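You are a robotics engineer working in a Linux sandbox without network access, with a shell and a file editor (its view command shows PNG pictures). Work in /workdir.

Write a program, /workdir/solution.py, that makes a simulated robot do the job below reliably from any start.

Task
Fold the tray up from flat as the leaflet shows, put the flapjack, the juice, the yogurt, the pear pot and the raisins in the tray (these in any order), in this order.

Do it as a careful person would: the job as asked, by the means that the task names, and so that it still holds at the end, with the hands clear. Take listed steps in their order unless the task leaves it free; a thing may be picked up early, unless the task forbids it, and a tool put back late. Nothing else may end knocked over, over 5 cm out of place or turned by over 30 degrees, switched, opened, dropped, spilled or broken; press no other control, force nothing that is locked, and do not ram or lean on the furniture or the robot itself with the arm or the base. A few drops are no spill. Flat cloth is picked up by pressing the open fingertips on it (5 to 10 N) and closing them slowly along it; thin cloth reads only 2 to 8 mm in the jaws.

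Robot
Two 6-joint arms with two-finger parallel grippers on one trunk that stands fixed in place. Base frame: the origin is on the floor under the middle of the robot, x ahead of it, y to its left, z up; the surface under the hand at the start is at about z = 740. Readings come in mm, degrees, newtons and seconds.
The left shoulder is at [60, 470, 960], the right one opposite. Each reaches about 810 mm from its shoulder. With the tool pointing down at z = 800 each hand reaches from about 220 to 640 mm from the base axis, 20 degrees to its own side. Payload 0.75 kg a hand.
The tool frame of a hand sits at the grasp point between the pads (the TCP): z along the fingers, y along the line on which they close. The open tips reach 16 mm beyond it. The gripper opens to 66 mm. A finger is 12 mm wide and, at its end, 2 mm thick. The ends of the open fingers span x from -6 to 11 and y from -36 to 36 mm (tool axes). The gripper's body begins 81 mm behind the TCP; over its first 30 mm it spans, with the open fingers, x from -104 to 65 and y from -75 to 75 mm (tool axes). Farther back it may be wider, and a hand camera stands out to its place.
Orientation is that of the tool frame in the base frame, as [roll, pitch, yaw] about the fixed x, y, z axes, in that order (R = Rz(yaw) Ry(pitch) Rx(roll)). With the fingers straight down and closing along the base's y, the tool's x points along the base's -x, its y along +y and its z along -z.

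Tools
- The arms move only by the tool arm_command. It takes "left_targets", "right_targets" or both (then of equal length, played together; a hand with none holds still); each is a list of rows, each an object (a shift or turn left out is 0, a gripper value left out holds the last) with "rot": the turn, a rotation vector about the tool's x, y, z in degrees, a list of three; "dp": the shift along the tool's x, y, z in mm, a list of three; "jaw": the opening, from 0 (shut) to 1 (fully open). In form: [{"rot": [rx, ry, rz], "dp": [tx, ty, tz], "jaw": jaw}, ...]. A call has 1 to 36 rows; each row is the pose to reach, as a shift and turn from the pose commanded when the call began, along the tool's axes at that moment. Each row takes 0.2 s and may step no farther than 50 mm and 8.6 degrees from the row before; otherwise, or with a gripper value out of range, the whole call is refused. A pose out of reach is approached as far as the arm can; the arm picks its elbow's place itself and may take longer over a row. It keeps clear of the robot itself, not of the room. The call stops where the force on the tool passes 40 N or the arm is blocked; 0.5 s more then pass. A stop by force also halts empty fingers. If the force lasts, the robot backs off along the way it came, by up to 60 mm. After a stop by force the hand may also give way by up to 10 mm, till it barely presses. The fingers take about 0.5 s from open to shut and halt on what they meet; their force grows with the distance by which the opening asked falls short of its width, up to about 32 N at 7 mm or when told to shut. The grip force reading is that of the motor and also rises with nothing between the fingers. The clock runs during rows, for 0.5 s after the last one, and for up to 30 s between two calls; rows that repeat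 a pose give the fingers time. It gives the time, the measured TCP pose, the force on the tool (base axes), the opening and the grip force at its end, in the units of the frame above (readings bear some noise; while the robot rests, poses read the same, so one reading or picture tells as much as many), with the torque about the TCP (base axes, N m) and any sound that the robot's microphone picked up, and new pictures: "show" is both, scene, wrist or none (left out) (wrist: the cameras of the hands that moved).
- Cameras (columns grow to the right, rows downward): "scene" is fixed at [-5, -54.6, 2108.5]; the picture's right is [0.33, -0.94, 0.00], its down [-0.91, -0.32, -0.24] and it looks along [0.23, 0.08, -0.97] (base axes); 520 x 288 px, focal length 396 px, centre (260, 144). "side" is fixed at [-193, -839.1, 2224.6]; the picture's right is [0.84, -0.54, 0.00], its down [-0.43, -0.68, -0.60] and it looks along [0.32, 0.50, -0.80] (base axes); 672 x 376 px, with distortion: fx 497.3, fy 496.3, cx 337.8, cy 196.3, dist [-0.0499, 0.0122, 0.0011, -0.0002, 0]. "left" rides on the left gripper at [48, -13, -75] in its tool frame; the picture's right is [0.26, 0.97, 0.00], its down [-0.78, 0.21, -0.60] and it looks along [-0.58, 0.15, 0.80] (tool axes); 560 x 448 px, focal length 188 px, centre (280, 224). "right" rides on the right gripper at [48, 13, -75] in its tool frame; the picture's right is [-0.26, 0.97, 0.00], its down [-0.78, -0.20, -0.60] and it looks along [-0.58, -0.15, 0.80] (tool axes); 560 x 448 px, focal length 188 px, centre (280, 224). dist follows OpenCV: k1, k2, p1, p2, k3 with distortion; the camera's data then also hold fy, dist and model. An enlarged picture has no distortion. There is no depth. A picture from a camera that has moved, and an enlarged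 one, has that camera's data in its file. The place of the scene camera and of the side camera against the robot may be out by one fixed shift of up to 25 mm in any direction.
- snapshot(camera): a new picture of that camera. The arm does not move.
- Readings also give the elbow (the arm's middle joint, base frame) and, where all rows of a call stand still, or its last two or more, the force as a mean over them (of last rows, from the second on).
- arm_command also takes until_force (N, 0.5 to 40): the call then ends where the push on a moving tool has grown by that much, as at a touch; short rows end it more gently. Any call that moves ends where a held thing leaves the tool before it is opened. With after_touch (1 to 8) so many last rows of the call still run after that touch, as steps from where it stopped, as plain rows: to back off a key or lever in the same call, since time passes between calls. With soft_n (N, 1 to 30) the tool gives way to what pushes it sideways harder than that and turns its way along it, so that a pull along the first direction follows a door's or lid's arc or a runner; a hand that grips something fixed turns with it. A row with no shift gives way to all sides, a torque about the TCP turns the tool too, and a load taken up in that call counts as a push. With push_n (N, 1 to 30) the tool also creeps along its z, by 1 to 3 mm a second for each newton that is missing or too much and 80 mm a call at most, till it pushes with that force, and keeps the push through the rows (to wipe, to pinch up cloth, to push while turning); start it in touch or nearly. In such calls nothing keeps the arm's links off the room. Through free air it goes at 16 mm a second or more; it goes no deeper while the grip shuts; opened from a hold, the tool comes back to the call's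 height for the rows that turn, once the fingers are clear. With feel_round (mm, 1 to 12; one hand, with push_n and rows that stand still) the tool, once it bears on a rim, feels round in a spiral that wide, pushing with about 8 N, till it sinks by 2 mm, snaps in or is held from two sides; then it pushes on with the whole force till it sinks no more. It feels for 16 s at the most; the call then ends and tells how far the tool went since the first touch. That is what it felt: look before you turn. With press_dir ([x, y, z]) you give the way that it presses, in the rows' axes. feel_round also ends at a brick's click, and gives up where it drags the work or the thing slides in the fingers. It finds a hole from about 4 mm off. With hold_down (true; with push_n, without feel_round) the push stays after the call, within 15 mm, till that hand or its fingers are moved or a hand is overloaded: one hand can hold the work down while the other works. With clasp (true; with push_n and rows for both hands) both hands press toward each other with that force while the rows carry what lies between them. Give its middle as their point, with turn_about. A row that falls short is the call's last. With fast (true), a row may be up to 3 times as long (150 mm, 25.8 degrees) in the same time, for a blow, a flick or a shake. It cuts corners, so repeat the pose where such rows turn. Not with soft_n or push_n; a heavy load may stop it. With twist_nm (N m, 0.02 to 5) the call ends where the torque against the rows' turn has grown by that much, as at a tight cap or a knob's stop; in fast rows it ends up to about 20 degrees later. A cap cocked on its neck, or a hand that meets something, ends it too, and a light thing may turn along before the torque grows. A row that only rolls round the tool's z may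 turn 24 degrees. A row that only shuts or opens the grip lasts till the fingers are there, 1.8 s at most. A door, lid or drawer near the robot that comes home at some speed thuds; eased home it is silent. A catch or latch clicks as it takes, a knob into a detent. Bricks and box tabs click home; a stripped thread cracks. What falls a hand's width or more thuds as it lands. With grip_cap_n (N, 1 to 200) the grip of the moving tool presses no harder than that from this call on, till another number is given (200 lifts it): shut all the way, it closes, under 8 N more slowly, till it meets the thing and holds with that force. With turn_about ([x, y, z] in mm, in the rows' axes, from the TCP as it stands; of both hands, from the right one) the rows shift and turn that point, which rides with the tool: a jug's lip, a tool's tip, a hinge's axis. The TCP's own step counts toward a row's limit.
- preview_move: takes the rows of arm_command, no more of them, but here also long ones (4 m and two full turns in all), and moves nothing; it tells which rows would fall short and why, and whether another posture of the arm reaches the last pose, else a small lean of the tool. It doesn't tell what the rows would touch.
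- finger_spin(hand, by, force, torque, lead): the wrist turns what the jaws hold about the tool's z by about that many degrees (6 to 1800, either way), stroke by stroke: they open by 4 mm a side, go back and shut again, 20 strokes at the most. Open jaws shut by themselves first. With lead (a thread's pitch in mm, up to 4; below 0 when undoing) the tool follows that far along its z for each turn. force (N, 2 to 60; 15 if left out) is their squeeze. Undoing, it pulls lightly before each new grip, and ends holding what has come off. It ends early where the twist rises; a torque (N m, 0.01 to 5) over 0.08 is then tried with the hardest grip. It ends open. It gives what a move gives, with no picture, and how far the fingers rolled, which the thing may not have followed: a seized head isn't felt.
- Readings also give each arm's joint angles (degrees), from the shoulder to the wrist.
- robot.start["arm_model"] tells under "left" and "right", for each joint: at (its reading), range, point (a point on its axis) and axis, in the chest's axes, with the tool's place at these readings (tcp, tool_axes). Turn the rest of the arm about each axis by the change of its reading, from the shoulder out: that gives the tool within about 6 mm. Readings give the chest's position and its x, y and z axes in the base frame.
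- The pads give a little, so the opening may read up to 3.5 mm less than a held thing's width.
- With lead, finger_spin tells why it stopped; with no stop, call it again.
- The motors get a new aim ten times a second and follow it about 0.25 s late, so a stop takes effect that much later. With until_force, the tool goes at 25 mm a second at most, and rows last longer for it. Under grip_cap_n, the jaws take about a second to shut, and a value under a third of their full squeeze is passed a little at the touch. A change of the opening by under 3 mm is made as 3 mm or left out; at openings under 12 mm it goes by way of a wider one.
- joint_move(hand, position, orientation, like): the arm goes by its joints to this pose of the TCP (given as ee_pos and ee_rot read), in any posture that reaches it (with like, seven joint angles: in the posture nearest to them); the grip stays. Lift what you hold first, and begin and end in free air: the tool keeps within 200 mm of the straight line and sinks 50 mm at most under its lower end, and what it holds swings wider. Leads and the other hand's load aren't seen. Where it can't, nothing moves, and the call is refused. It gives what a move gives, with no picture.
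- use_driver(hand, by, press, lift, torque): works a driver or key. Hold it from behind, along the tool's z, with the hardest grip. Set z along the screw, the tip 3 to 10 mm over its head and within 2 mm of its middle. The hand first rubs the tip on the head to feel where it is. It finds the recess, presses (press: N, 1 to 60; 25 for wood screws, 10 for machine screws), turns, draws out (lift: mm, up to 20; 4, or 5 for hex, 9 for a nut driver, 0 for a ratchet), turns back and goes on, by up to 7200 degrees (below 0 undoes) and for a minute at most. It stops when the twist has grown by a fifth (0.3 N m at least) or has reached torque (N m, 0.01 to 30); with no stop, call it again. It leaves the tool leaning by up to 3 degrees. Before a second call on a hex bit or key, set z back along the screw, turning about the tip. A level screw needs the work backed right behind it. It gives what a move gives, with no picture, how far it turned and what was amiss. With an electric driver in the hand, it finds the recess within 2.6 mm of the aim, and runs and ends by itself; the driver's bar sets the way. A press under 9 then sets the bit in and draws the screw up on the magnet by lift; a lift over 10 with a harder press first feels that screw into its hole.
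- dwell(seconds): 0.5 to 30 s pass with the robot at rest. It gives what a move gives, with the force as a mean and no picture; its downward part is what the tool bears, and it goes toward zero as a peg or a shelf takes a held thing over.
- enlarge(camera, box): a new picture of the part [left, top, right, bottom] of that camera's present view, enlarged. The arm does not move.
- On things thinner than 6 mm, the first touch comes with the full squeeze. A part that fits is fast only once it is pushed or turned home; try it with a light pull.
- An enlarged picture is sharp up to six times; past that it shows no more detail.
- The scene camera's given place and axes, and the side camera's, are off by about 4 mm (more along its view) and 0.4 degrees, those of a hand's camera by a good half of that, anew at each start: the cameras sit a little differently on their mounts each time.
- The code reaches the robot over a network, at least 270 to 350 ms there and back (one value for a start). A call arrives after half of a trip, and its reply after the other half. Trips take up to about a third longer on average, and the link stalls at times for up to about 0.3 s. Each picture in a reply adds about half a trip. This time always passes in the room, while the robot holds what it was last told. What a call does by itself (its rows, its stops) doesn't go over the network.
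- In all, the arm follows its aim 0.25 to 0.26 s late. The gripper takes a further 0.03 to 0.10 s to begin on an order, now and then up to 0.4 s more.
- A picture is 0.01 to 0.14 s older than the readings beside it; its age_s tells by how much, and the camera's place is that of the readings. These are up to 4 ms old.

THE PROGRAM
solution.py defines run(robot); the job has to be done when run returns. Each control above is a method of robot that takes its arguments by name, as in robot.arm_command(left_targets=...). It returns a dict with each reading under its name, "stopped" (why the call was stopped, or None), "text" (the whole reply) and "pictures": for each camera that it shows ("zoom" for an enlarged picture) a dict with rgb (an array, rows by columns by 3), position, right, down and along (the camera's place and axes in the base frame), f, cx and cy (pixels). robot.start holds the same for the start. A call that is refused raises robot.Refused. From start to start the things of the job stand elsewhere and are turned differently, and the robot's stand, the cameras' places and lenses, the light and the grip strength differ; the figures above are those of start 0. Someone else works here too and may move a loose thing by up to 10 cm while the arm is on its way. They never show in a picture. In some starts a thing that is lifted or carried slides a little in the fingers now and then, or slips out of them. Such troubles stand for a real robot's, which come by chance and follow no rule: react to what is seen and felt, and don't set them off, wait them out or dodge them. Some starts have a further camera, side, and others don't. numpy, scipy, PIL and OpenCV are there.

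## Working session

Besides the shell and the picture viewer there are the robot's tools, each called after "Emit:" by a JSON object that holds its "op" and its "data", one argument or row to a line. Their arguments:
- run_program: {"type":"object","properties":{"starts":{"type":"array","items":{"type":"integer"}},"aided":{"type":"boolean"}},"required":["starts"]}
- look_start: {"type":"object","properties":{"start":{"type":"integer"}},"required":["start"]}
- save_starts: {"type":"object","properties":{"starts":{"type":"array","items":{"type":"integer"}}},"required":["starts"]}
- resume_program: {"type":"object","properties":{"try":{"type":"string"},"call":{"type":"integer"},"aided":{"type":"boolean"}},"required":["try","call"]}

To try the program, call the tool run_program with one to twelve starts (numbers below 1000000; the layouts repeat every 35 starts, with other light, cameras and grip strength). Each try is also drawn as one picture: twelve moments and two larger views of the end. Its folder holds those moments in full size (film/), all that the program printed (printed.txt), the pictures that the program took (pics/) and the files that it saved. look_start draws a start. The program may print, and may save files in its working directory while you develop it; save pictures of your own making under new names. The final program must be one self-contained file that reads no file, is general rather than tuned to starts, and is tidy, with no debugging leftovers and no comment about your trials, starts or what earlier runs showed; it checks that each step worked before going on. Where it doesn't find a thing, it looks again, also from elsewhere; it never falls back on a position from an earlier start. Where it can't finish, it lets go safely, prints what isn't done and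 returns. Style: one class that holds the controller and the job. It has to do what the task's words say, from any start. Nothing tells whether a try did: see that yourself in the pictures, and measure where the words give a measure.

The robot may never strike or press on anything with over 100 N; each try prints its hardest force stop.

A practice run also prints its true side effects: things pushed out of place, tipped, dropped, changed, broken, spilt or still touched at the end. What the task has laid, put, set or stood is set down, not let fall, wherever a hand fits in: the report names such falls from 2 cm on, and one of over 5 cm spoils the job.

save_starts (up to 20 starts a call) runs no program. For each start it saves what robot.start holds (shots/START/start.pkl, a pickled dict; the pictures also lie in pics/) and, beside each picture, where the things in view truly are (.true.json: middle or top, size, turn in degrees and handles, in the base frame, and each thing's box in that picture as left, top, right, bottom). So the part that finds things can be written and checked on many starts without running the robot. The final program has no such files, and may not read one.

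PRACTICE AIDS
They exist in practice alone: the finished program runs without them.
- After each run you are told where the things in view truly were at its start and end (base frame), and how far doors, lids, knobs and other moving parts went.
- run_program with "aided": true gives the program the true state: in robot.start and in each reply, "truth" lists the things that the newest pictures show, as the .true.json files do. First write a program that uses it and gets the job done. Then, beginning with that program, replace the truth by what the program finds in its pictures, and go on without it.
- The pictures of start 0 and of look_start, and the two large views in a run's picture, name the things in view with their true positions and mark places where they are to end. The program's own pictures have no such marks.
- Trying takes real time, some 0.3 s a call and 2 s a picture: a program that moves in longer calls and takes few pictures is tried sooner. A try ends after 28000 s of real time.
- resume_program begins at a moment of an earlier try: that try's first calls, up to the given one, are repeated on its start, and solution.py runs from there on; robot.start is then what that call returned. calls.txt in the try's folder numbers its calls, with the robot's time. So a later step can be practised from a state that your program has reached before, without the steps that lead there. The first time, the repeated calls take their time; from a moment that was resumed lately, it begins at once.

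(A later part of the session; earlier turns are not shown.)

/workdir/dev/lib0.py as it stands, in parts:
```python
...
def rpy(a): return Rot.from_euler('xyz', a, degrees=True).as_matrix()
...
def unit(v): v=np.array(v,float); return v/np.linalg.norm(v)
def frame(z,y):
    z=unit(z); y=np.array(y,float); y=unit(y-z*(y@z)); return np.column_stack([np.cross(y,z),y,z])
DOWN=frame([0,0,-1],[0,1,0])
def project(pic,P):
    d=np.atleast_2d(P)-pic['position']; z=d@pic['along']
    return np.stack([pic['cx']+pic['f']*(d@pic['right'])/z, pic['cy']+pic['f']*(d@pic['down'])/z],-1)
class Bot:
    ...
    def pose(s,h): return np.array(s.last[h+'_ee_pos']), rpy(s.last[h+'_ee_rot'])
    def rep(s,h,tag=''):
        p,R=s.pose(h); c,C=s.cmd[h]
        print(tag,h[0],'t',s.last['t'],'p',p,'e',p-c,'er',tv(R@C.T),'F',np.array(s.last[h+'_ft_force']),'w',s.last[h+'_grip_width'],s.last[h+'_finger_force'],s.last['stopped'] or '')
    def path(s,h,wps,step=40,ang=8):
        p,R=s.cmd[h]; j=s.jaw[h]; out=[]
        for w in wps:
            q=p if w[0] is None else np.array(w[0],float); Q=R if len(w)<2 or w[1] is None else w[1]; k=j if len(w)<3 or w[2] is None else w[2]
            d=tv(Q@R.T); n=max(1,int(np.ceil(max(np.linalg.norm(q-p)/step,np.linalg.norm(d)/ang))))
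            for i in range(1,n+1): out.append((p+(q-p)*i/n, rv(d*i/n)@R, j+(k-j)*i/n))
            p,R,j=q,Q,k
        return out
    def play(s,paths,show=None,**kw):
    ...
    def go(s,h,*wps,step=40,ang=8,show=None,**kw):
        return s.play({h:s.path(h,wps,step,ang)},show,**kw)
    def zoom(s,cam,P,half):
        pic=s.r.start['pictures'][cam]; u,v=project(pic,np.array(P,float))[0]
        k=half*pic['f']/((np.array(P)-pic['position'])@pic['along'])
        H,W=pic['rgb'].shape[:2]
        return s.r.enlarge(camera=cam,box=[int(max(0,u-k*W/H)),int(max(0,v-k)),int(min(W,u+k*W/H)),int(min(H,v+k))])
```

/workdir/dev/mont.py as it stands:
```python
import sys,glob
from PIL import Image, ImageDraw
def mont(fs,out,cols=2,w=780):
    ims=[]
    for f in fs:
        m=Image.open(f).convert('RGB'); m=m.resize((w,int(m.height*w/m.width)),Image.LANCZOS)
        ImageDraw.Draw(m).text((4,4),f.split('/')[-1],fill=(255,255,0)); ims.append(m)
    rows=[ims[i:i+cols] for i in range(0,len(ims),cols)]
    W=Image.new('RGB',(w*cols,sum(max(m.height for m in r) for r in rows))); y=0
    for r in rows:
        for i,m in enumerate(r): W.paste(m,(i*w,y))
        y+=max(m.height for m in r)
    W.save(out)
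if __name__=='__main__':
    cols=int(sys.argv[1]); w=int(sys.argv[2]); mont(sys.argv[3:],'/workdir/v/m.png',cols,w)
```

View /workdir/v/m.png

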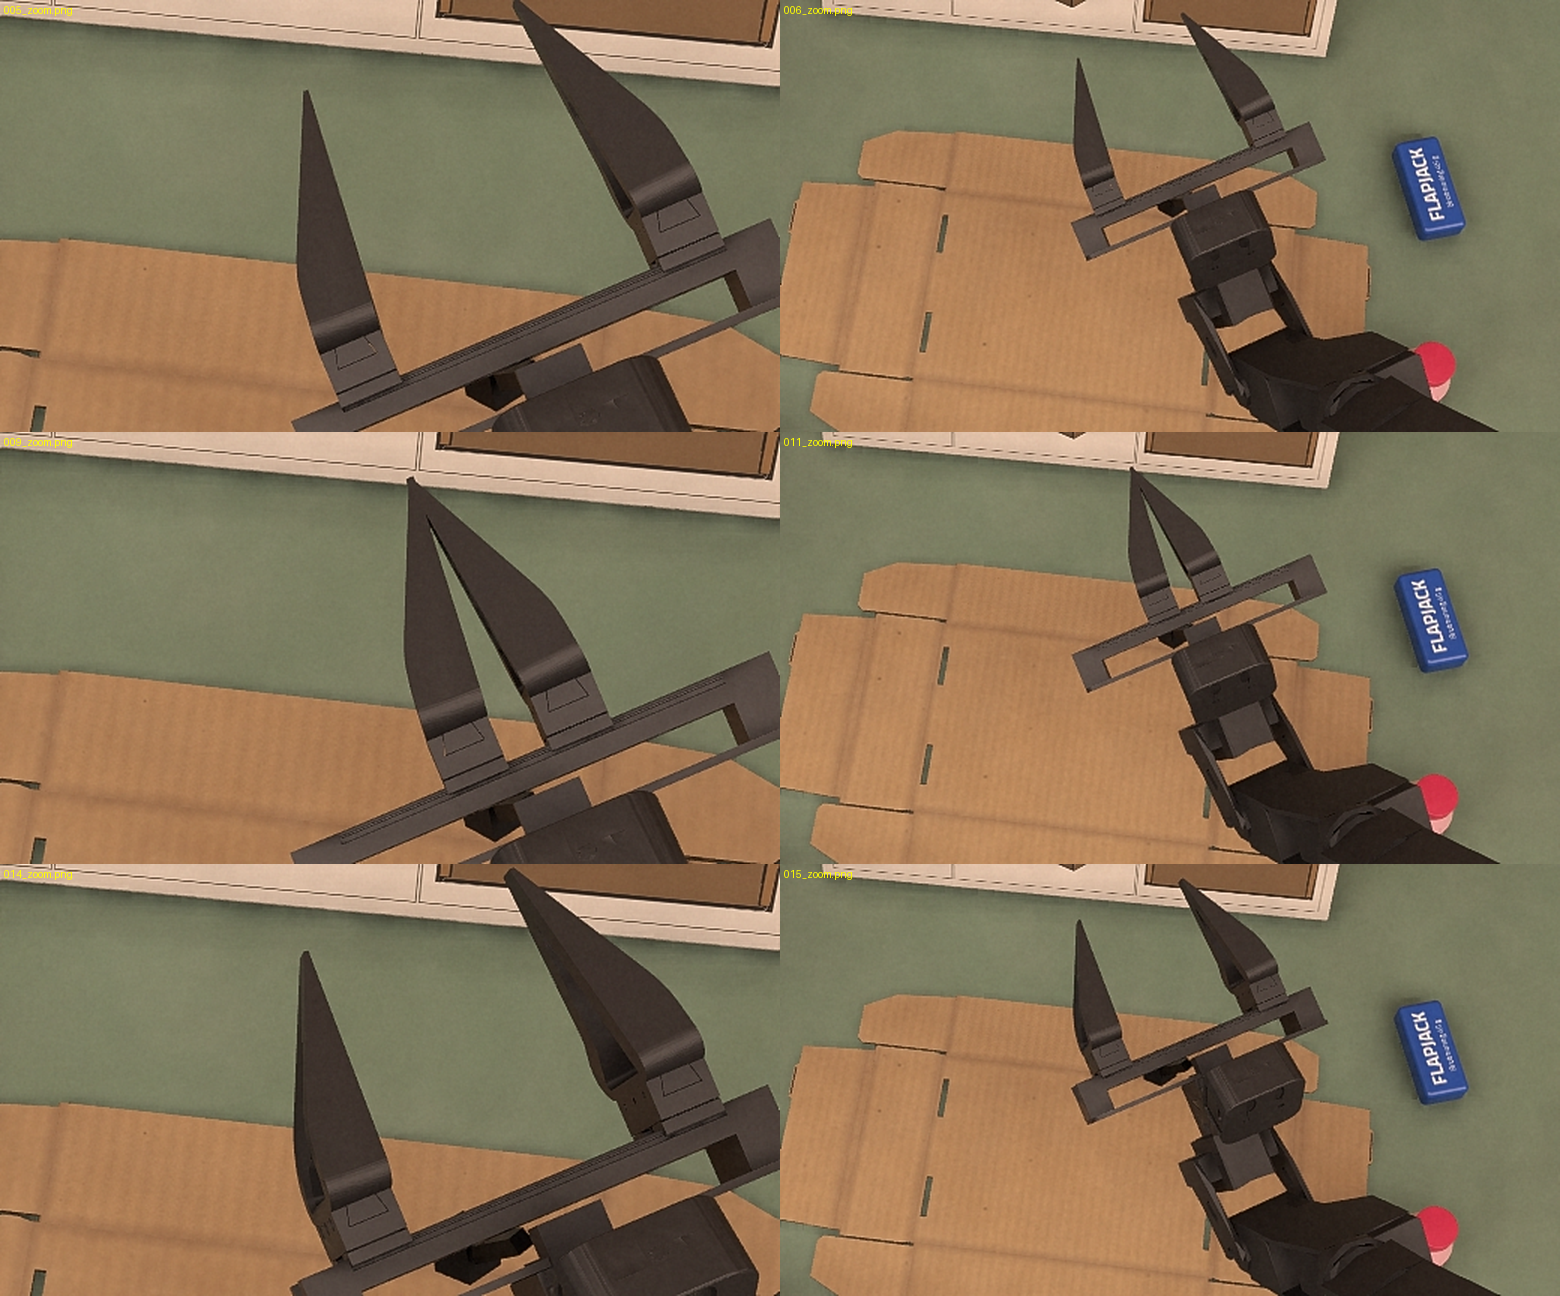

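```bash
cd /workdir; cat > dev/kin.py <<'E'
import numpy as np, pickle
from scipy.spatial.transform import Rotation as Rot
def rv(v): return Rot.from_rotvec(v, degrees=True).as_matrix()
def tv(R): return Rot.from_matrix(R).as_rotvec(degrees=True)
class Kin:
    def __init__(s,start,h):
        m=start['arm_model'][h]; keep=[0,1,3,4,5,6]
        c=np.array(start['chest position']); 
        s.at=np.array(m['at'])[keep]; s.rng=np.array(m['range'])[keep]
        s.pt=np.array(m['point'])[keep]+c; s.ax=np.array(m['axis'])[keep]; s.ax/=np.linalg.norm(s.ax,axis=1)[:,None]
        s.tcp=np.array(m['tcp'])+c; s.R=np.array(m['tool_axes']).T
        s.R=Rot.from_matrix(s.R).as_matrix()
    def fk(s,q):
        R=np.eye(3); t=np.zeros(3); P=[];A=[]
        for i in range(6):
            P.append(R@s.pt[i]+t); A.append(R@s.ax[i])
            Q=rv(s.ax[i]*(q[i]-s.at[i])); t=t+R@(s.pt[i]-Q@s.pt[i]); R=R@Q
        return R@s.tcp+t, R@s.R, np.array(P), np.array(A)
    def jac(s,q):
        p,R,P,A=s.fk(q); return np.vstack([np.cross(A,p-P).T*np.pi/180, A.T])
if __name__=='__main__':
    np.set_printoptions(precision=2,suppress=True,linewidth=200)
    for i in (0,1,2,31):
        st=pickle.load(open(f'shots/{i}/start.pkl','rb'))
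        for h in ('left','right'):
            k=Kin(st,h); p,R,P,A=k.fk(np.zeros(6))
            if i<1: print(h,p,'\n',R,'\n',P,'\n',A)
            else: print(i,h,p,P[2],P[4],st['chest position'])
E
python3 dev/kin.py; grep -n "joint\|allow" runs/005_start2/printed.txt | head; cat shots/0/pics/000_right.true.json | head -c 300
```

```text
left [ 119.48  469.9  1759.68] 
 [[ 1.  0. -0.]
 [-0.  1. -0.]
 [ 0.  0.  1.]] 
 [[  59.9   469.9   911.8 ]
 [  59.9   469.9   959.9 ]
 [ 119.5   469.89 1259.88]
 [ 119.5   469.89 1459.86]
 [ 119.45  469.89 1559.85]
 [ 119.49  469.93 1664.67]] 
 [[ 0.  0. -1.]
 [ 0.  1.  0.]
 [ 0.  1.  0.]
 [-0. -0. -1.]
 [ 0.  1.  0.]
 [-0. -0. -1.]]
right [ 119.32 -470.08 1759.71] 
 [[ 1. -0. -0.]
 [ 0.  1.  0.]
 [ 0. -0.  1.]] 
 [[  59.9  -470.1   911.9 ]
 [  59.9  -470.1   959.9 ]
 [ 119.38 -470.12 1259.93]
 [ 119.42 -470.08 1460.02]
 [ 119.36 -470.14 1559.99]
 [ 119.39 -470.14 1664.7 ]] 
 [[ 0.  0.  1.]
 [ 0.  1.  0.]
 [ 0.  1.  0.]
 [-0.  0.  1.]
 [ 0.  1.  0.]
 [-0. -0.  1.]]
1 left [ 119.65  470.15 1759.85] [ 119.73  470.1  1260.09] [ 119.72  470.08 1560.12] [0.2, 0.1, 960.1]
1 right [ 119.71 -469.87 1759.94] [ 119.78 -469.93 1260.12] [ 119.74 -469.84 1560.12] [0.2, 0.1, 960.1]
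2 left [ 119.54  469.97 1759.69] [ 119.6   469.9  1259.98] [ 119.58  469.91 1559.97] [-0.0, -0.1, 960.0]
2 right [ 119.46 -470.07 1759.66] [ 119.58 -470.15 1259.99] [ 119.57 -470.1  1559.95] [-0.0, -0.1, 960.0]
31 left [ 119.76  469.93 1759.76] [ 119.63  469.98 1260.02] [ 119.75  469.99 1560.04] [0.1, 0.0, 960.0]
31 right [ 119.71 -470.01 1759.73] [ 119.68 -469.99 1260.03] [ 119.73 -469.96 1560.02] [0.1, 0.0, 960.0]
{"time_s": 0.0, "things": [{"name": "tray", "centre": [395.0, -49.0, 741.0], "size": [226.0, 153.0, 3.0], "yaw": -124.0, "tilt": 0, "foot_top_z": [740.0, 743.0], "box": [270, 0, 466, 165]}, {"name": "flapjack", "centre": [586.0, -163.0, 751.0], "size": [80.0, 36.0, 22.0], "yaw": 88.0, "tilt": 0, "fo
```

```bash
cd /workdir; cat >> dev/lib0.py <<'E'
LIM=np.array([[-175,175],[-104,70],[2,178],[-175,175],[-105,126],[-175,175]],float)
def Rz(a): return rv([0,0,a])
def Ry(a): return rv([0,a,0])
def ik(h,p,R,flip=False):
    sg=1 if h=='right' else -1
    W=np.array(p,float)-200*R[:,2]-[60,-470*sg,960]
    q1=np.degrees(np.arctan2(W[1],W[0])); r=np.hypot(W[0],W[1]); d=np.hypot(r,W[2]); L1=np.hypot(59.6,300); L2=300
    if d>L1+L2: return None
    a=np.degrees(np.arctan2(r,W[2])); b=np.degrees(np.arccos((L1*L1+d*d-L2*L2)/(2*L1*d))); c=np.degrees(np.arccos((L2*L2+d*d-L1*L1)/(2*L2*d)))
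    q2=a-b-np.degrees(np.arctan2(59.6,300)); q3=a+c-q2
    M=(Rz(q1)@Ry(q2+q3)).T@R
    q5=np.degrees(np.arccos(np.clip(M[2,2],-1,1))); q4=np.degrees(np.arctan2(M[1,2],M[0,2])); q6=np.degrees(np.arctan2(M[2,1],-M[2,0]))
    if flip: q5=-q5; q4=(q4+360)%360-180; q6=(q6+360)%360-180
    return np.array([sg*q1,q2,q3,sg*q4,q5,sg*q6])
def truth(r): return {t['name'].replace('tray ',''):t for t in r['truth']}
def angles(r):
    T=truth(r); s=''
    if 'tray' in T: s+=f"tray {T['tray']['centre']} y{T['tray']['yaw']} t{T['tray']['tilt']} "
    return s+' '.join(''.join(w[0] for w in n.split())+f"={t['now']:.0f}" for n,t in sorted(T.items()) if 'now' in t)
E
cat > dev/e2.py <<'E'
def run(robot):
    b=Bot(robot)
    b.go('left',([300,430,1000],DOWN))
    cam=robot.start['pictures']['scene']['position']
    P=np.array([430,-80,950.])
    up=unit(cam-P); z=unit(np.cross(up,[1,0.0,0])); z=z*np.sign(z[1]); side=np.cross(z,up)
    out=[]
    def shot(tag):
        b.go('right',(None,)); b.rep('right',tag); print(b.last['right_joint angles'])
        p,R=b.pose('right')
        for c,half in ((p-R[:,2]*25,65),(p-R[:,2]*90,130)):
            r=b.zoom('scene',c,half); out.append((tag,p,R,r['pictures']['zoom']))
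    for k,y in enumerate((up,-up)):
        R=frame(z,y); print(ik('right',P,R),ik('right',P,R,True))
        try:
            b.last=robot.joint_move(hand='right',position=P.tolist(),orientation=Rot.from_matrix(R).as_euler('xyz',degrees=True).tolist())
        except robot.Refused as e: print(e); continue
        b.cmd['right']=(P,R)
        b.go('right',(P,R,0),(P,),(P,),(P,)); shot('side%d'%k)
    pickle.dump(out,open('fingers.pkl','wb'))
E
cat dev/lib0.py dev/e2.py > solution.py; python3 -c "
import sys; sys.path.insert(0,'dev')
from lib0 import *
print(ik('left',[339.5, 102.2, 1047.1],rpy([179.3, -0.5, 179.9])), ik('right',[382.1, -168.8, 986.2],rpy([-179.4, -0.6, -179.9])))"
```

```text
[52.8 21.7 62.4 -0.  96.7 52.7] [43.1 17.5 80.6 -0.  82.8 43. ]
```

Emit:
{"op": "run_program", "data": {
  "starts": [2]
}}

```text
start 2: the program ran to its end; ended at 17 s after 11 calls; force stops 0; side effects: none; picture: runs/006_start2/film.png
truly, at the start (base frame, mm): tray middle [395.0, -61.0, 741.0], turned 97.0 degrees; flapjack middle [547.0, -313.0, 751.0], turned 25.0 degrees; tray inside top [391.0, -62.0, 743.0], turned 97.0 degrees; juice middle [374.0, 277.0, 792.0], turned -137.0 degrees; yogurt middle [382.0, -321.0, 783.0], turned -11.0 degrees; pear pot middle [268.0, -413.0, 764.0], turned 18.0 degrees; raisins middle [218.0, 156.0, 776.0], turned -76.0 degrees; tray right outer wall middle [378.0, 78.0, 741.0], turned to 0.0 degrees (shut 90.0, open 0.0); tray right wall top middle [375.0, 107.0, 741.0], turned to 0.0 degrees (shut 90.0, open 0.0); tray right back ear middle [277.0, 70.0, 741.0], turned to 0.0 degrees (shut 90.0, open 0.0); tray right inner wall middle [372.0, 136.0, 741.0], turned to 0.0 degrees (shut 90.0, open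 0.0); tray back wall middle [292.0, -74.0, 741.0], turned to 0.0 degrees (shut 90.0, open 0.0); tray right front ear middle [479.0, 94.0, 741.0], turned to 0.0 degrees (shut 90.0, open 0.0); tray left inner wall middle [418.0, -259.0, 741.0], turned to 0.0 degrees (shut 90.0, open 0.0); tray front wall middle [497.0, -49.0, 741.0], turned to 0.0 degrees (shut 90.0, open 0.0); tray left wall top middle [415.0, -230.0, 741.0], turned to 0.0 degrees (shut 90.0, open 0.0)
truly, at the end (base frame, mm): tray middle [395.0, -61.0, 741.0], turned 97.0 degrees; flapjack middle [547.0, -313.0, 751.0], turned 25.0 degrees; tray inside top [391.0, -62.0, 743.0], turned 97.0 degrees; juice middle [374.0, 277.0, 792.0], turned -137.0 degrees; yogurt middle [382.0, -321.0, 783.0], turned -11.0 degrees; pear pot middle [268.0, -413.0, 764.0], turned 18.0 degrees; raisins middle [218.0, 156.0, 776.0], turned -76.0 degrees; tray front wall middle [497.0, -49.0, 741.0], turned to 0.0 degrees (shut 90.0, open 0.0); tray left outer wall middle [411.0, -200.0, 741.0], turned to 0.0 degrees (shut 90.0, open 0.0); tray left front ear middle [513.0, -193.0, 741.0], turned to 0.0 degrees (shut 90.0, open 0.0); tray left wall top middle [415.0, -230.0, 741.0], turned to 0.0 degrees (shut 90.0, open 0.0); tray back wall middle [292.0, -74.0, 741.0], turned to 0.0 degrees (shut 90.0, open 0.0); tray left inner wall middle [418.0, -259.0, 741.0], turned to 0.0 degrees (shut 90.0, open 0.0); tray right outer wall middle [378.0, 78.0, 741.0], turned to 0.0 degrees (shut 90.0, open 0.0); tray left back ear middle [311.0, -217.0, 741.0], turned to 0.0 degrees (shut 90.0, open 0.0); tray right front ear middle [479.0, 94.0, 741.0], turned to 0.0 degrees (shut 90.0, open 0.0)
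truly, parts that move: tray right outer wall turns from 90 (shut) to 0 (open) degrees: 0 at the start, 0 to 0 on the way, 0 at the end; tray right wall top turns from 90 (shut) to 0 (open) degrees: 0 at the start, 0 to 0 on the way, 0 at the end; tray right back ear turns from 90 (shut) to 0 (open) degrees: 0 at the start, 0 to 0 on the way, 0 at the end; tray right inner wall turns from 90 (shut) to 0 (open) degrees: 0 at the start, 0 to 0 on the way, 0 at the end; tray back wall turns from 90 (shut) to 0 (open) degrees: 0 at the start, 0 to 0 on the way, 0 at the end; tray right front ear turns from 90 (shut) to 0 (open) degrees: 0 at the start, 0 to 0 on the way, 0 at the end; tray left inner wall turns from 90 (shut) to 0 (open) degrees: 0 at the start, 0 to 0 on the way, 0 at the end; tray front wall turns from 90 (shut) to 0 (open) degrees: 0 at the start, 0 to 0 on the way, 0 at the end
[ 27.2  36.1 104.3 114.1  76.3 -79.2] [ 27.2  36.1 104.3 -65.9 -76.3 100.8]
side0 r t 9.0 p [430.1 -80.3 946.7] e [ 0.1 -0.3 -3.3] er [-0.1  0.2  0. ] F [0.2 0.3 1.4] w 0.0 25.7 
[27.2, 36.5, 0.0, 104.3, 114.1, 76.3, -79.3]
[ 27.2  36.1 104.3 114.1  76.3 100.8] [ 27.2  36.1 104.3 -65.9 -76.3 -79.2]
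side1 r t 15.8 p [429.1 -80.5 945.4] e [-0.9 -0.5 -4.6] er [-0.5  0.1  0.1] F [-2.5 -0.9  1.6] w 0.0 25.3 
[27.2, 36.5, 0.0, 104.3, 113.8, 76.2, 100.5]
```

```bash
cd /workdir; cat > dev/fview.py <<'E'
import pickle,sys,numpy as np,cv2
sys.path.insert(0,'dev')
from lib0 import *
def rect(pic,o,ex,ey,xr,yr,k):
    X,Y=np.meshgrid(np.arange(xr[0],xr[1],1/k),np.arange(yr[0],yr[1],1/k))
    P=o+X[...,None]*ex+Y[...,None]*ey
    uv=project(pic,P.reshape(-1,3)).reshape(*X.shape,2).astype(np.float32)-0.5
    im=cv2.remap(pic['rgb'],uv[...,0],uv[...,1],cv2.INTER_CUBIC)
    im=(255*(im/255.)**0.6).astype(np.uint8)
    for x in range(int(np.ceil(xr[0]/20))*20,xr[1],20):
        cv2.line(im,(int((x-xr[0])*k),0),(int((x-xr[0])*k),im.shape[0]),(0,255,255),1); cv2.putText(im,str(x),(int((x-xr[0])*k)+2,12),0,0.4,(255,0,0))
    for y in range(int(np.ceil(yr[0]/20))*20,yr[1],20):
        cv2.line(im,(0,int((y-yr[0])*k)),(im.shape[1],int((y-yr[0])*k)),(0,255,255),1); cv2.putText(im,str(y),(2,int((y-yr[0])*k)-2),0,0.4,(255,0,0))
    return im
o=pickle.load(open('runs/006_start2/fingers.pkl','rb')); o2=pickle.load(open('runs/005_start2/fingers.pkl','rb'))
t,p,R,pic=o[0]; a=rect(pic,p,R[:,2],R[:,0],(-115,40),(-60,70),5)
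t,p,R,pic=o2[2]; b=rect(pic,p,R[:,2],R[:,1],(-115,40),(-60,70),5)
t,p,R,pic=o[1]; c=rect(pic,p,R[:,2],R[:,0],(-270,40),(-130,130),2.5)
t,p,R,pic=o2[1]; d=rect(pic,p,R[:,2],R[:,1],(-270,40),(-130,130),2.5)
cv2.imwrite('v/m.png',np.vstack([np.hstack([a,b]),np.hstack([c,d])])[...,::-1])
E
python3 dev/fview.py
```

```text
(no output)
```

View /workdir/v/m.png

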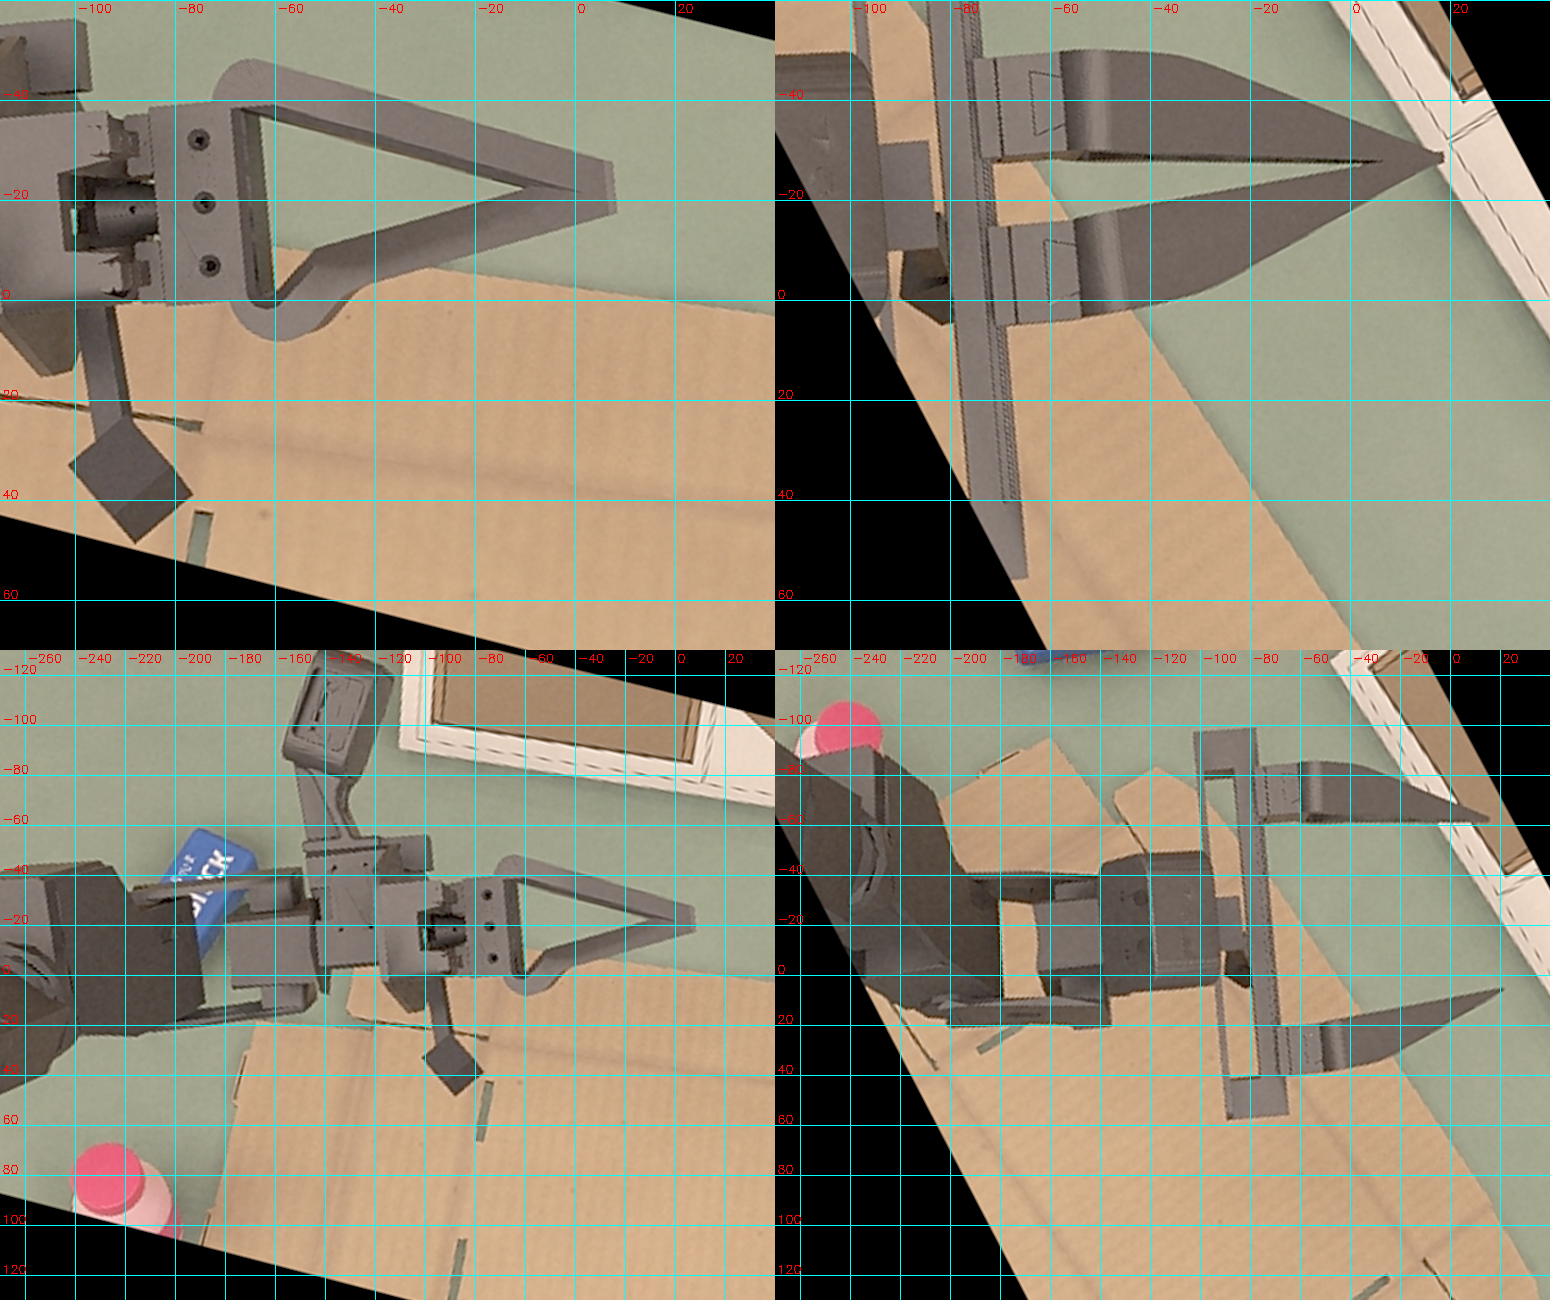

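```bash
cd /workdir; cat >> dev/lib0.py <<'E'
class TF:
    def __init__(s,r):
        t=truth(r)['tray']; a=t['yaw']; a=(a+180)%180-180
        s.R=Rz(a); s.c=np.array([t['centre'][0],t['centre'][1],740.])
    def __call__(s,*p): return s.c+s.R@np.array(p,float)
    def v(s,*p): return s.R@np.array(p,float)
    def inv(s,p): return s.R.T@(p-s.c)
def sind(a): return np.sin(np.radians(a))
def cosd(a): return np.cos(np.radians(a))
def tcp(tip,R,off=(0,0,16)): return np.array(tip)-R@np.array(off,float)
E
cat > dev/e3.py <<'E'
def run(robot):
    b=Bot(robot); T=TF(robot.start)
    def look(tag,h='right',cam='side',at=(0,-60,20)):
        r=b.zoom(cam,T(*at),110); r2=robot.snapshot(camera=h)
        p,R=b.pose(h)
        print('##',tag,'tip',T.inv(p+R@off),'F',T.R.T@b.last[h+'_ft_force'],angles(r2),'|',angles(r))
    RL=frame(T.v(sind(35),0,-cosd(35)),T.v(0,1,0))
    al=25
    RR=frame(T.v(0,sind(al),-cosd(al)),T.v(0,-1,0)); off=np.array([0,33,16.])
    print(ik('left',tcp(T(-70,20,3),RL),RL),ik('right',tcp(T(60,-140,0),RR,off),RR))
    b.play({'left':b.path('left',[(tcp(T(-70,20,150),RL),RL,0),(tcp(T(-70,20,30),RL),)]),
            'right':b.path('right',[(tcp(T(60,-145,150),RR,off),RR,1),(tcp(T(60,-145,30),RR,off),)])})
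    b.go('left',(tcp(T(-70,20,-22),RL),),step=10); b.rep('left')
    b.go('right',(tcp(T(60,-145,-10),RR,off),),step=10); b.rep('right'); look('down')
    b.go('right',(tcp(T(60,-122,-8),RR,off),),step=5); b.rep('right'); look('edge')
    def arc(r,a): return tcp(T(60,-76.5-r*cosd(a),1.5+r*sind(a)),RR,off)
    for a in (10,20,30,45):
        b.go('right',(arc(45,a),),step=5); b.rep('right'); look('arc%d'%a)
    b.go('right',(arc(40,60),),step=5); look('arc60')
    b.go('right',(arc(40,60)+T.v(0,-40,-15),),step=10); look('rel')
    b.go('right',(arc(40,60),),(arc(38,75),),(arc(36,100),),step=5); look('arc100')
    b.go('right',(arc(40,60)+T.v(0,-30,-10),),step=10); look('rel')
    b.go('right',(arc(40,60),),(arc(38,75),),(arc(36,100),),(arc(38,130),),step=5); look('arc130')
    b.go('right',(arc(40,60)+T.v(0,-30,-10),),step=10); look('rel')
    b.last=robot.dwell(seconds=10); look('rel10')
E
cat dev/lib0.py dev/e3.py > solution.py
```

```text
(no output)
```

Emit:
{"op": "run_program", "data": {
  "starts": [31],
  "aided": true
}}

```text
start 31: the program ran to its end; ended at 56 s after 41 calls; force stops 0; side effects: togo is still touched; picture: runs/007_start31/film.png
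truly, at the start (base frame, mm): tray middle [396.0, -55.0, 741.0], turned -91.0 degrees; flapjack middle [475.0, -439.0, 751.0], turned 65.0 degrees; tray inside top [400.0, -55.0, 743.0], turned -91.0 degrees; juice middle [430.0, 334.0, 792.0], turned 59.0 degrees; yogurt middle [352.0, -473.0, 783.0], turned -104.0 degrees; pear pot middle [301.0, -353.0, 764.0], turned -169.0 degrees; raisins middle [366.0, 260.0, 776.0], turned 171.0 degrees; tray left outer wall middle [399.0, 85.0, 741.0], turned to 0.0 degrees (shut 90.0, open 0.0); tray right inner wall middle [392.0, -254.0, 741.0], turned to 0.0 degrees (shut 90.0, open 0.0); tray left front ear middle [297.0, 91.0, 741.0], turned to 0.0 degrees (shut 90.0, open 0.0); tray left wall top middle [399.0, 115.0, 741.0], turned to 0.0 degrees (shut 90.0, open 0.0); tray right wall top middle [392.0, -225.0, 741.0], turned to 0.0 degrees (shut 90.0, open 0.0); tray front wall middle [293.0, -53.0, 741.0], turned to 0.0 degrees (shut 90.0, open 0.0); tray left inner wall middle [400.0, 144.0, 741.0], turned to 0.0 degrees (shut 90.0, open 0.0); tray right outer wall middle [393.0, -195.0, 741.0], turned to 0.0 degrees (shut 90.0, open 0.0); tray right front ear middle [291.0, -198.0, 741.0], turned to 0.0 degrees (shut 90.0, open 0.0)
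truly, at the end (base frame, mm): tray middle [404.0, -65.0, 741.0], turned -91.0 degrees; flapjack middle [475.0, -439.0, 751.0], turned 65.0 degrees; tray inside top [408.0, -65.0, 743.0], turned -91.0 degrees; juice middle [430.0, 334.0, 792.0], turned 59.0 degrees; yogurt middle [352.0, -473.0, 783.0], turned -104.0 degrees; pear pot middle [301.0, -353.0, 764.0], turned -169.0 degrees; raisins middle [366.0, 260.0, 776.0], turned 171.0 degrees; tray left outer wall middle [406.0, 75.0, 742.0], turned to 0.0 degrees (shut 90.0, open 0.0); tray left wall top middle [407.0, 105.0, 742.0], turned to -0.0 degrees (shut 90.0, open 0.0); tray front wall middle [300.0, -63.0, 742.0], turned to 0.0 degrees (shut 90.0, open 0.0); tray left back ear middle [508.0, 77.0, 742.0], turned to 0.0 degrees (shut 90.0, open 0.0); tray back wall middle [507.0, -67.0, 742.0], turned to 0.0 degrees (shut 90.0, open 0.0); tray right front ear middle [299.0, -207.0, 742.0], turned to 0.0 degrees (shut 90.0, open 0.0); tray left inner wall middle [407.0, 134.0, 742.0], turned to -0.0 degrees (shut 90.0, open 0.0); tray left front ear middle [305.0, 81.0, 742.0], turned to 0.0 degrees (shut 90.0, open 0.0); tray right outer wall middle [401.0, -205.0, 742.0], turned to 0.0 degrees (shut 90.0, open 0.0)
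truly, parts that move: tray left outer wall turns from 90 (shut) to 0 (open) degrees: 0 at the start, 0 to 0 on the way, 0 at the end; tray right inner wall turns from 90 (shut) to 0 (open) degrees: 0 at the start, 0 to 0 on the way, 0 at the end; tray left front ear turns from 90 (shut) to 0 (open) degrees: 0 at the start, 0 to 0 on the way, 0 at the end; tray left wall top turns from 90 (shut) to 0 (open) degrees: 0 at the start, 0 to 0 on the way, -0 at the end; tray right wall top turns from 90 (shut) to 0 (open) degrees: 0 at the start, 0 to 0 on the way, 0 at the end; tray front wall turns from 90 (shut) to 0 (open) degrees: 0 at the start, 0 to 0 on the way, 0 at the end; tray left inner wall turns from 90 (shut) to 0 (open) degrees: 0 at the start, 0 to 0 on the way, -0 at the end; tray right outer wall turns from 90 (shut) to 0 (open) degrees: 0 at the start, 0 to 0 on the way, 0 at the end
0 t0 bw=0 fw=0 lbe=0 lfe=0 liw=-0 low=0 lwt=-0 rfe=0 row=0 | tray [403.0, -64.0, 741.0] y-91.0 t0 bw=0 fw=0 lbe=0 lfe=0 liw=-0 low=0 lwt=-0 rfe=0 row=0
 r t 17.4 p [ 300.2 -118.6  819. ] e [-2.4 -5.2 26.6] er [-1.9  0.4  0.3] F [ 0.4  0.  -3.5] w 66.0 0.0 
## arc30 tip [  66.3 -118.    50.7] F [-0.   0.4 -3.5] tray [403.0, -64.0, 741.0] y-91.0 t0 bw=0 fw=0 lbe=0 lfe=0 liw=-0 low=0 lwt=-0 rfe=0 row=0 | tray [403.0, -64.0, 741.0] y-91.0 t0 bw=0 fw=0 lbe=0 lfe=0 liw=-0 low=0 lwt=-0 rfe=0 row=0
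 r t 20.0 p [ 308.6 -118.4  828.3] e [-1.2 -4.9 26.5] er [-1.9  0.4  0.3] F [-0.8 -0.2 -2.8] w 66.0 0.1 
## arc45 tip [  66.  -109.6   60. ] F [ 0.2 -0.8 -2.8] tray [403.0, -65.0, 741.0] y-91.0 t0 bw=0 fw=0 lbe=0 lfe=0 liw=-0 low=0 lwt=-0 rfe=0 row=0 | tray [403.0, -64.0, 741.0] y-91.0 t0 bw=0 fw=0 lbe=0 lfe=0 liw=-0 low=0 lwt=-0 rfe=0 row=0
## arc60 tip [ 65.4 -97.8  65.1] F [ 1.1  0.  -2.6] tray [403.0, -65.0, 741.0] y-91.0 t0 bw=0 fw=0 lbe=0 lfe=0 liw=-0 low=0 lwt=-0 rfe=0 row=0 | tray [403.0, -65.0, 741.0] y-91.0 t0 bw=0 fw=0 lbe=0 lfe=0 liw=-0 low=0 lwt=-0 rfe=0 row=0
## rel tip [  65.1 -133.9   51.6] F [-4.1  1.8 -1.5] tray [403.0, -65.0, 741.0] y-91.0 t0 bw=0 fw=0 lbe=0 lfe=0 liw=-0 low=0 lwt=-0 rfe=0 row=0 | tray [403.0, -65.0, 741.0] y-91.0 t0 bw=0 fw=0 lbe=0 lfe=0 liw=-0 low=0 lwt=-0 rfe=0 row=0
## arc100 tip [ 61.7 -70.7  78.2] F [ 3.6 -2.6  1.1] tray [403.0, -65.0, 741.0] y-91.0 t0 bw=0 fw=0 lbe=0 lfe=0 liw=-0 low=0 lwt=-0 rfe=0 row=0 | tray [403.0, -65.0, 741.0] y-91.0 t0 bw=0 fw=0 lbe=0 lfe=0 liw=-0 low=0 lwt=-0 rfe=0 row=0
## rel tip [  65.1 -123.8   55.3] F [-3.4  2.1 -2.4] tray [403.0, -65.0, 741.0] y-91.0 t0 bw=0 fw=0 lbe=0 lfe=0 liw=-0 low=0 lwt=-0 rfe=0 row=0 | tray [403.0, -65.0, 741.0] y-91.0 t0 bw=0 fw=0 lbe=0 lfe=0 liw=-0 low=0 lwt=-0 rfe=0 row=0
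## arc130 tip [ 62.2 -52.7  72.3] F [ 3.7 -3.   1.4] tray [403.0, -65.0, 741.0] y-91.0 t0 bw=0 fw=0 lbe=0 lfe=0 liw=-0 low=0 lwt=-0 rfe=0 row=0 | tray [403.0, -65.0, 741.0] y-91.0 t0 bw=0 fw=0 lbe=0 lfe=0 liw=-0 low=0 lwt=-0 rfe=0 row=0
## rel tip [  62.4 -123.8   55.8] F [-4.1  1.6 -2.4] tray [403.0, -65.0, 741.0] y-91.0 t0 bw=0 fw=0 lbe=0 lfe=0 liw=-0 low=0 lwt=-0 rfe=0 row=0 | tray [403.0, -65.0, 741.0] y-91.0 t0 bw=0 fw=0 lbe=0 lfe=0 liw=-0 low=0 lwt=-0 rfe=0 row=0
## rel10 tip [  62.7 -124.3   55.8] F [-4.4  1.1 -1.6] tray [404.0, -65.0, 741.0] y-91.0 t0 bw=0 fw=0 lbe=0 lfe=0 liw=-0 low=0 lwt=-0 rfe=0 row=0 | tray [404.0, -65.0, 741.0] y-91.0 t0 bw=0 fw=0 lbe=0 lfe=0 liw=-0 low=0 lwt=-0 rfe=0 row=0
```

```bash
cd /workdir; head -14 runs/007_start31/printed.txt | cut -c1-200; ls runs/007_start31/pics | grep png | tr '\n' ' '; python3 dev/mont.py 3 520 $(ls runs/007_start31/pics/*zoom.png | head -3) $(ls runs/007_start31/pics/*right.png | sed -n 2,4p)
```

```text
[ 42.7  47.9  83.1  49.4  34.4 -86.5] [ 69.6  30.2 112.9 -42.7  36.   15.4]
 l t 6.0 p [423.7  12.9 763.5] e [  6.3 -10.9  32.4] er [-2.7 -1.2  0. ] F [-8.3  7.9 21.2] w 0.0 25.5 
 r t 7.0 p [ 274.5 -110.7  802.3] e [ 1.4  2.2 43.9] er [ 0.2 -0.7  0.1] F [0.4 1.3 2.6] w 66.0 0.1 
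## down tip [  57.8 -143.3   33.6] F [-1.3  0.4  2.6] tray [403.0, -64.0, 741.0] y-91.0 t0 bw=0 fw=0 lbe=0 lfe=0 liw=-0 low=0 lwt=-0 rfe=0 row=0 | tray [403.0, -64.0, 741.0] y-91.0 t0 bw=0 fw=0 lbe=0 
 r t 10.0 p [ 296.9 -116.2  803.8] e [ 0.8 -2.9 43.4] er [-0.4 -0.5  0.1] F [-1.6 -3.4  1.7] w 66.0 0.1 
## edge tip [  63.2 -120.9   35.2] F [ 3.4 -1.5  1.7] tray [403.0, -64.0, 741.0] y-91.0 t0 bw=0 fw=0 lbe=0 lfe=0 liw=-0 low=0 lwt=-0 rfe=0 row=0 | tray [403.0, -64.0, 741.0] y-91.0 t0 bw=0 fw=0 lbe=0 
 r t 12.7 p [ 295.7 -119.1  804.6] e [-1.6 -5.8 26.8] er [-1.9  0.4  0.3] F [-0.1 -0.6 -3.8] w 66.0 0.0 
## arc10 tip [  66.9 -122.5   36.3] F [ 0.6 -0.1 -3.8] tray [403.0, -64.0, 741.0] y-91.0 t0 bw=0 fw=0 lbe=0 lfe=0 liw=-0 low=0 lwt=-0 rfe=0 row=0 | tray [403.0, -64.0, 741.0] y-91.0 t0 bw=0 fw=0 lbe=0
 r t 15.0 p [ 297.5 -119.3  812.2] e [-1.8 -6.  26.9] er [-1.9  0.4  0.3] F [ 0.   0.3 -2.7] w 66.0 0.0 
## arc20 tip [  67.1 -120.7   43.9] F [-0.3 -0.  -2.7] tray [403.0, -64.0, 741.0] y-91.0 t0 bw=0 fw=0 lbe=0 lfe=0 liw=-0 low=0 lwt=-0 rfe=0 row=0 | tray [403.0, -64.0, 741.0] y-91.0 t0 bw=0 fw=0 lbe=0
 r t 17.4 p [ 300.2 -118.6  819. ] e [-2.4 -5.2 26.6] er [-1.9  0.4  0.3] F [ 0.4  0.  -3.5] w 66.0 0.0 
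## arc30 tip [  66.3 -118.    50.7] F [-0.   0.4 -3.5] tray [403.0, -64.0, 741.0] y-91.0 t0 bw=0 fw=0 lbe=0 lfe=0 liw=-0 low=0 lwt=-0 rfe=0 row=0 | tray [403.0, -64.0, 741.0] y-91.0 t0 bw=0 fw=0 lbe=0
 r t 20.0 p [ 308.6 -118.4  828.3] e [-1.2 -4.9 26.5] er [-1.9  0.4  0.3] F [-0.8 -0.2 -2.8] w 66.0 0.1 
## arc45 tip [  66.  -109.6   60. ] F [ 0.2 -0.8 -2.8] tray [403.0, -65.0, 741.0] y-91.0 t0 bw=0 fw=0 lbe=0 lfe=0 liw=-0 low=0 lwt=-0 rfe=0 row=0 | tray [403.0, -64.0, 741.0] y-91.0 t0 bw=0 fw=0 lbe=0
000_left.png 000_right.png 000_scene.png 000_side.png 005_zoom.png 006_right.png 008_zoom.png 009_right.png 012_zoom.png 013_right.png 015_zoom.png 016_right.png 018_zoom.png 020_right.png 022_zoom.png 023_right.png 025_zoom.png 027_right.png 029_zoom.png 030_right.png 033_zoom.png 034_right.png 036_zoom.png 037_right.png 040_zoom.png 041_right.png 043_zoom.png 044_right.png 047_zoom.png 048_right.png 
```

View /workdir/v/m.png

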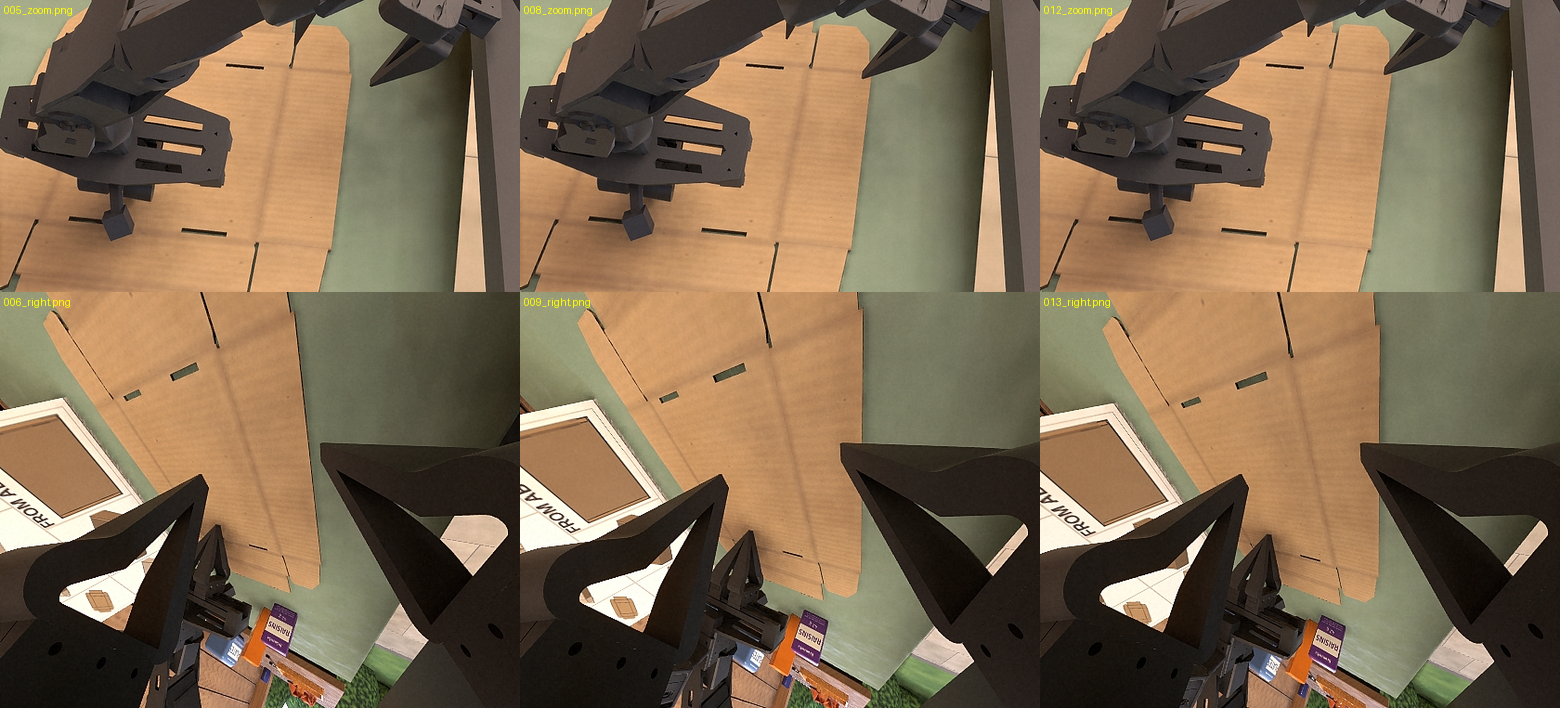

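```bash
cd /workdir; cat > dev/e4.py <<'E'
def run(robot):
    b=Bot(robot); T=TF(robot.start)
    b.play({'left':b.path('left',[([300,430,1000],DOWN)]),'right':b.path('right',[([380,-150,950],DOWN)])})
    def pv(h,wps):
        p0,R0=b.cmd[h]
        rows=[dict(dp=(R0.T@(np.array(p)-p0)).tolist(),rot=tv(R0.T@R).tolist()) for p,R in wps]
        return robot.preview_move(**{h+'_targets':rows})['text']
    off=np.array([0,33,16.])
    for al in (0,10,25,40):
        for x in (200,225,250,275,300):
            R=frame([sind(al),0,-cosd(al)],[-1,0,0])
            zs=list(range(900,730,-20))
            print(al,x,tcp([x,-115,740],R,off)-200*R[:,2],pv('right',[(tcp([x,-115,z],R,off),R) for z in zs])[:230])
    al=25;R=frame([sind(al),0,-cosd(al)],[-1,0,0])
    b.go('right',(tcp([250,-115,900],R,off),R)); r=b.go('right',(tcp([250,-115,760],R,off),R),show='both'); print(r['text']); b.rep('right')
    b.zoom('side',[200,-115,850],200)
E
cat dev/lib0.py dev/e4.py > solution.py
```

```text
(no output)
```

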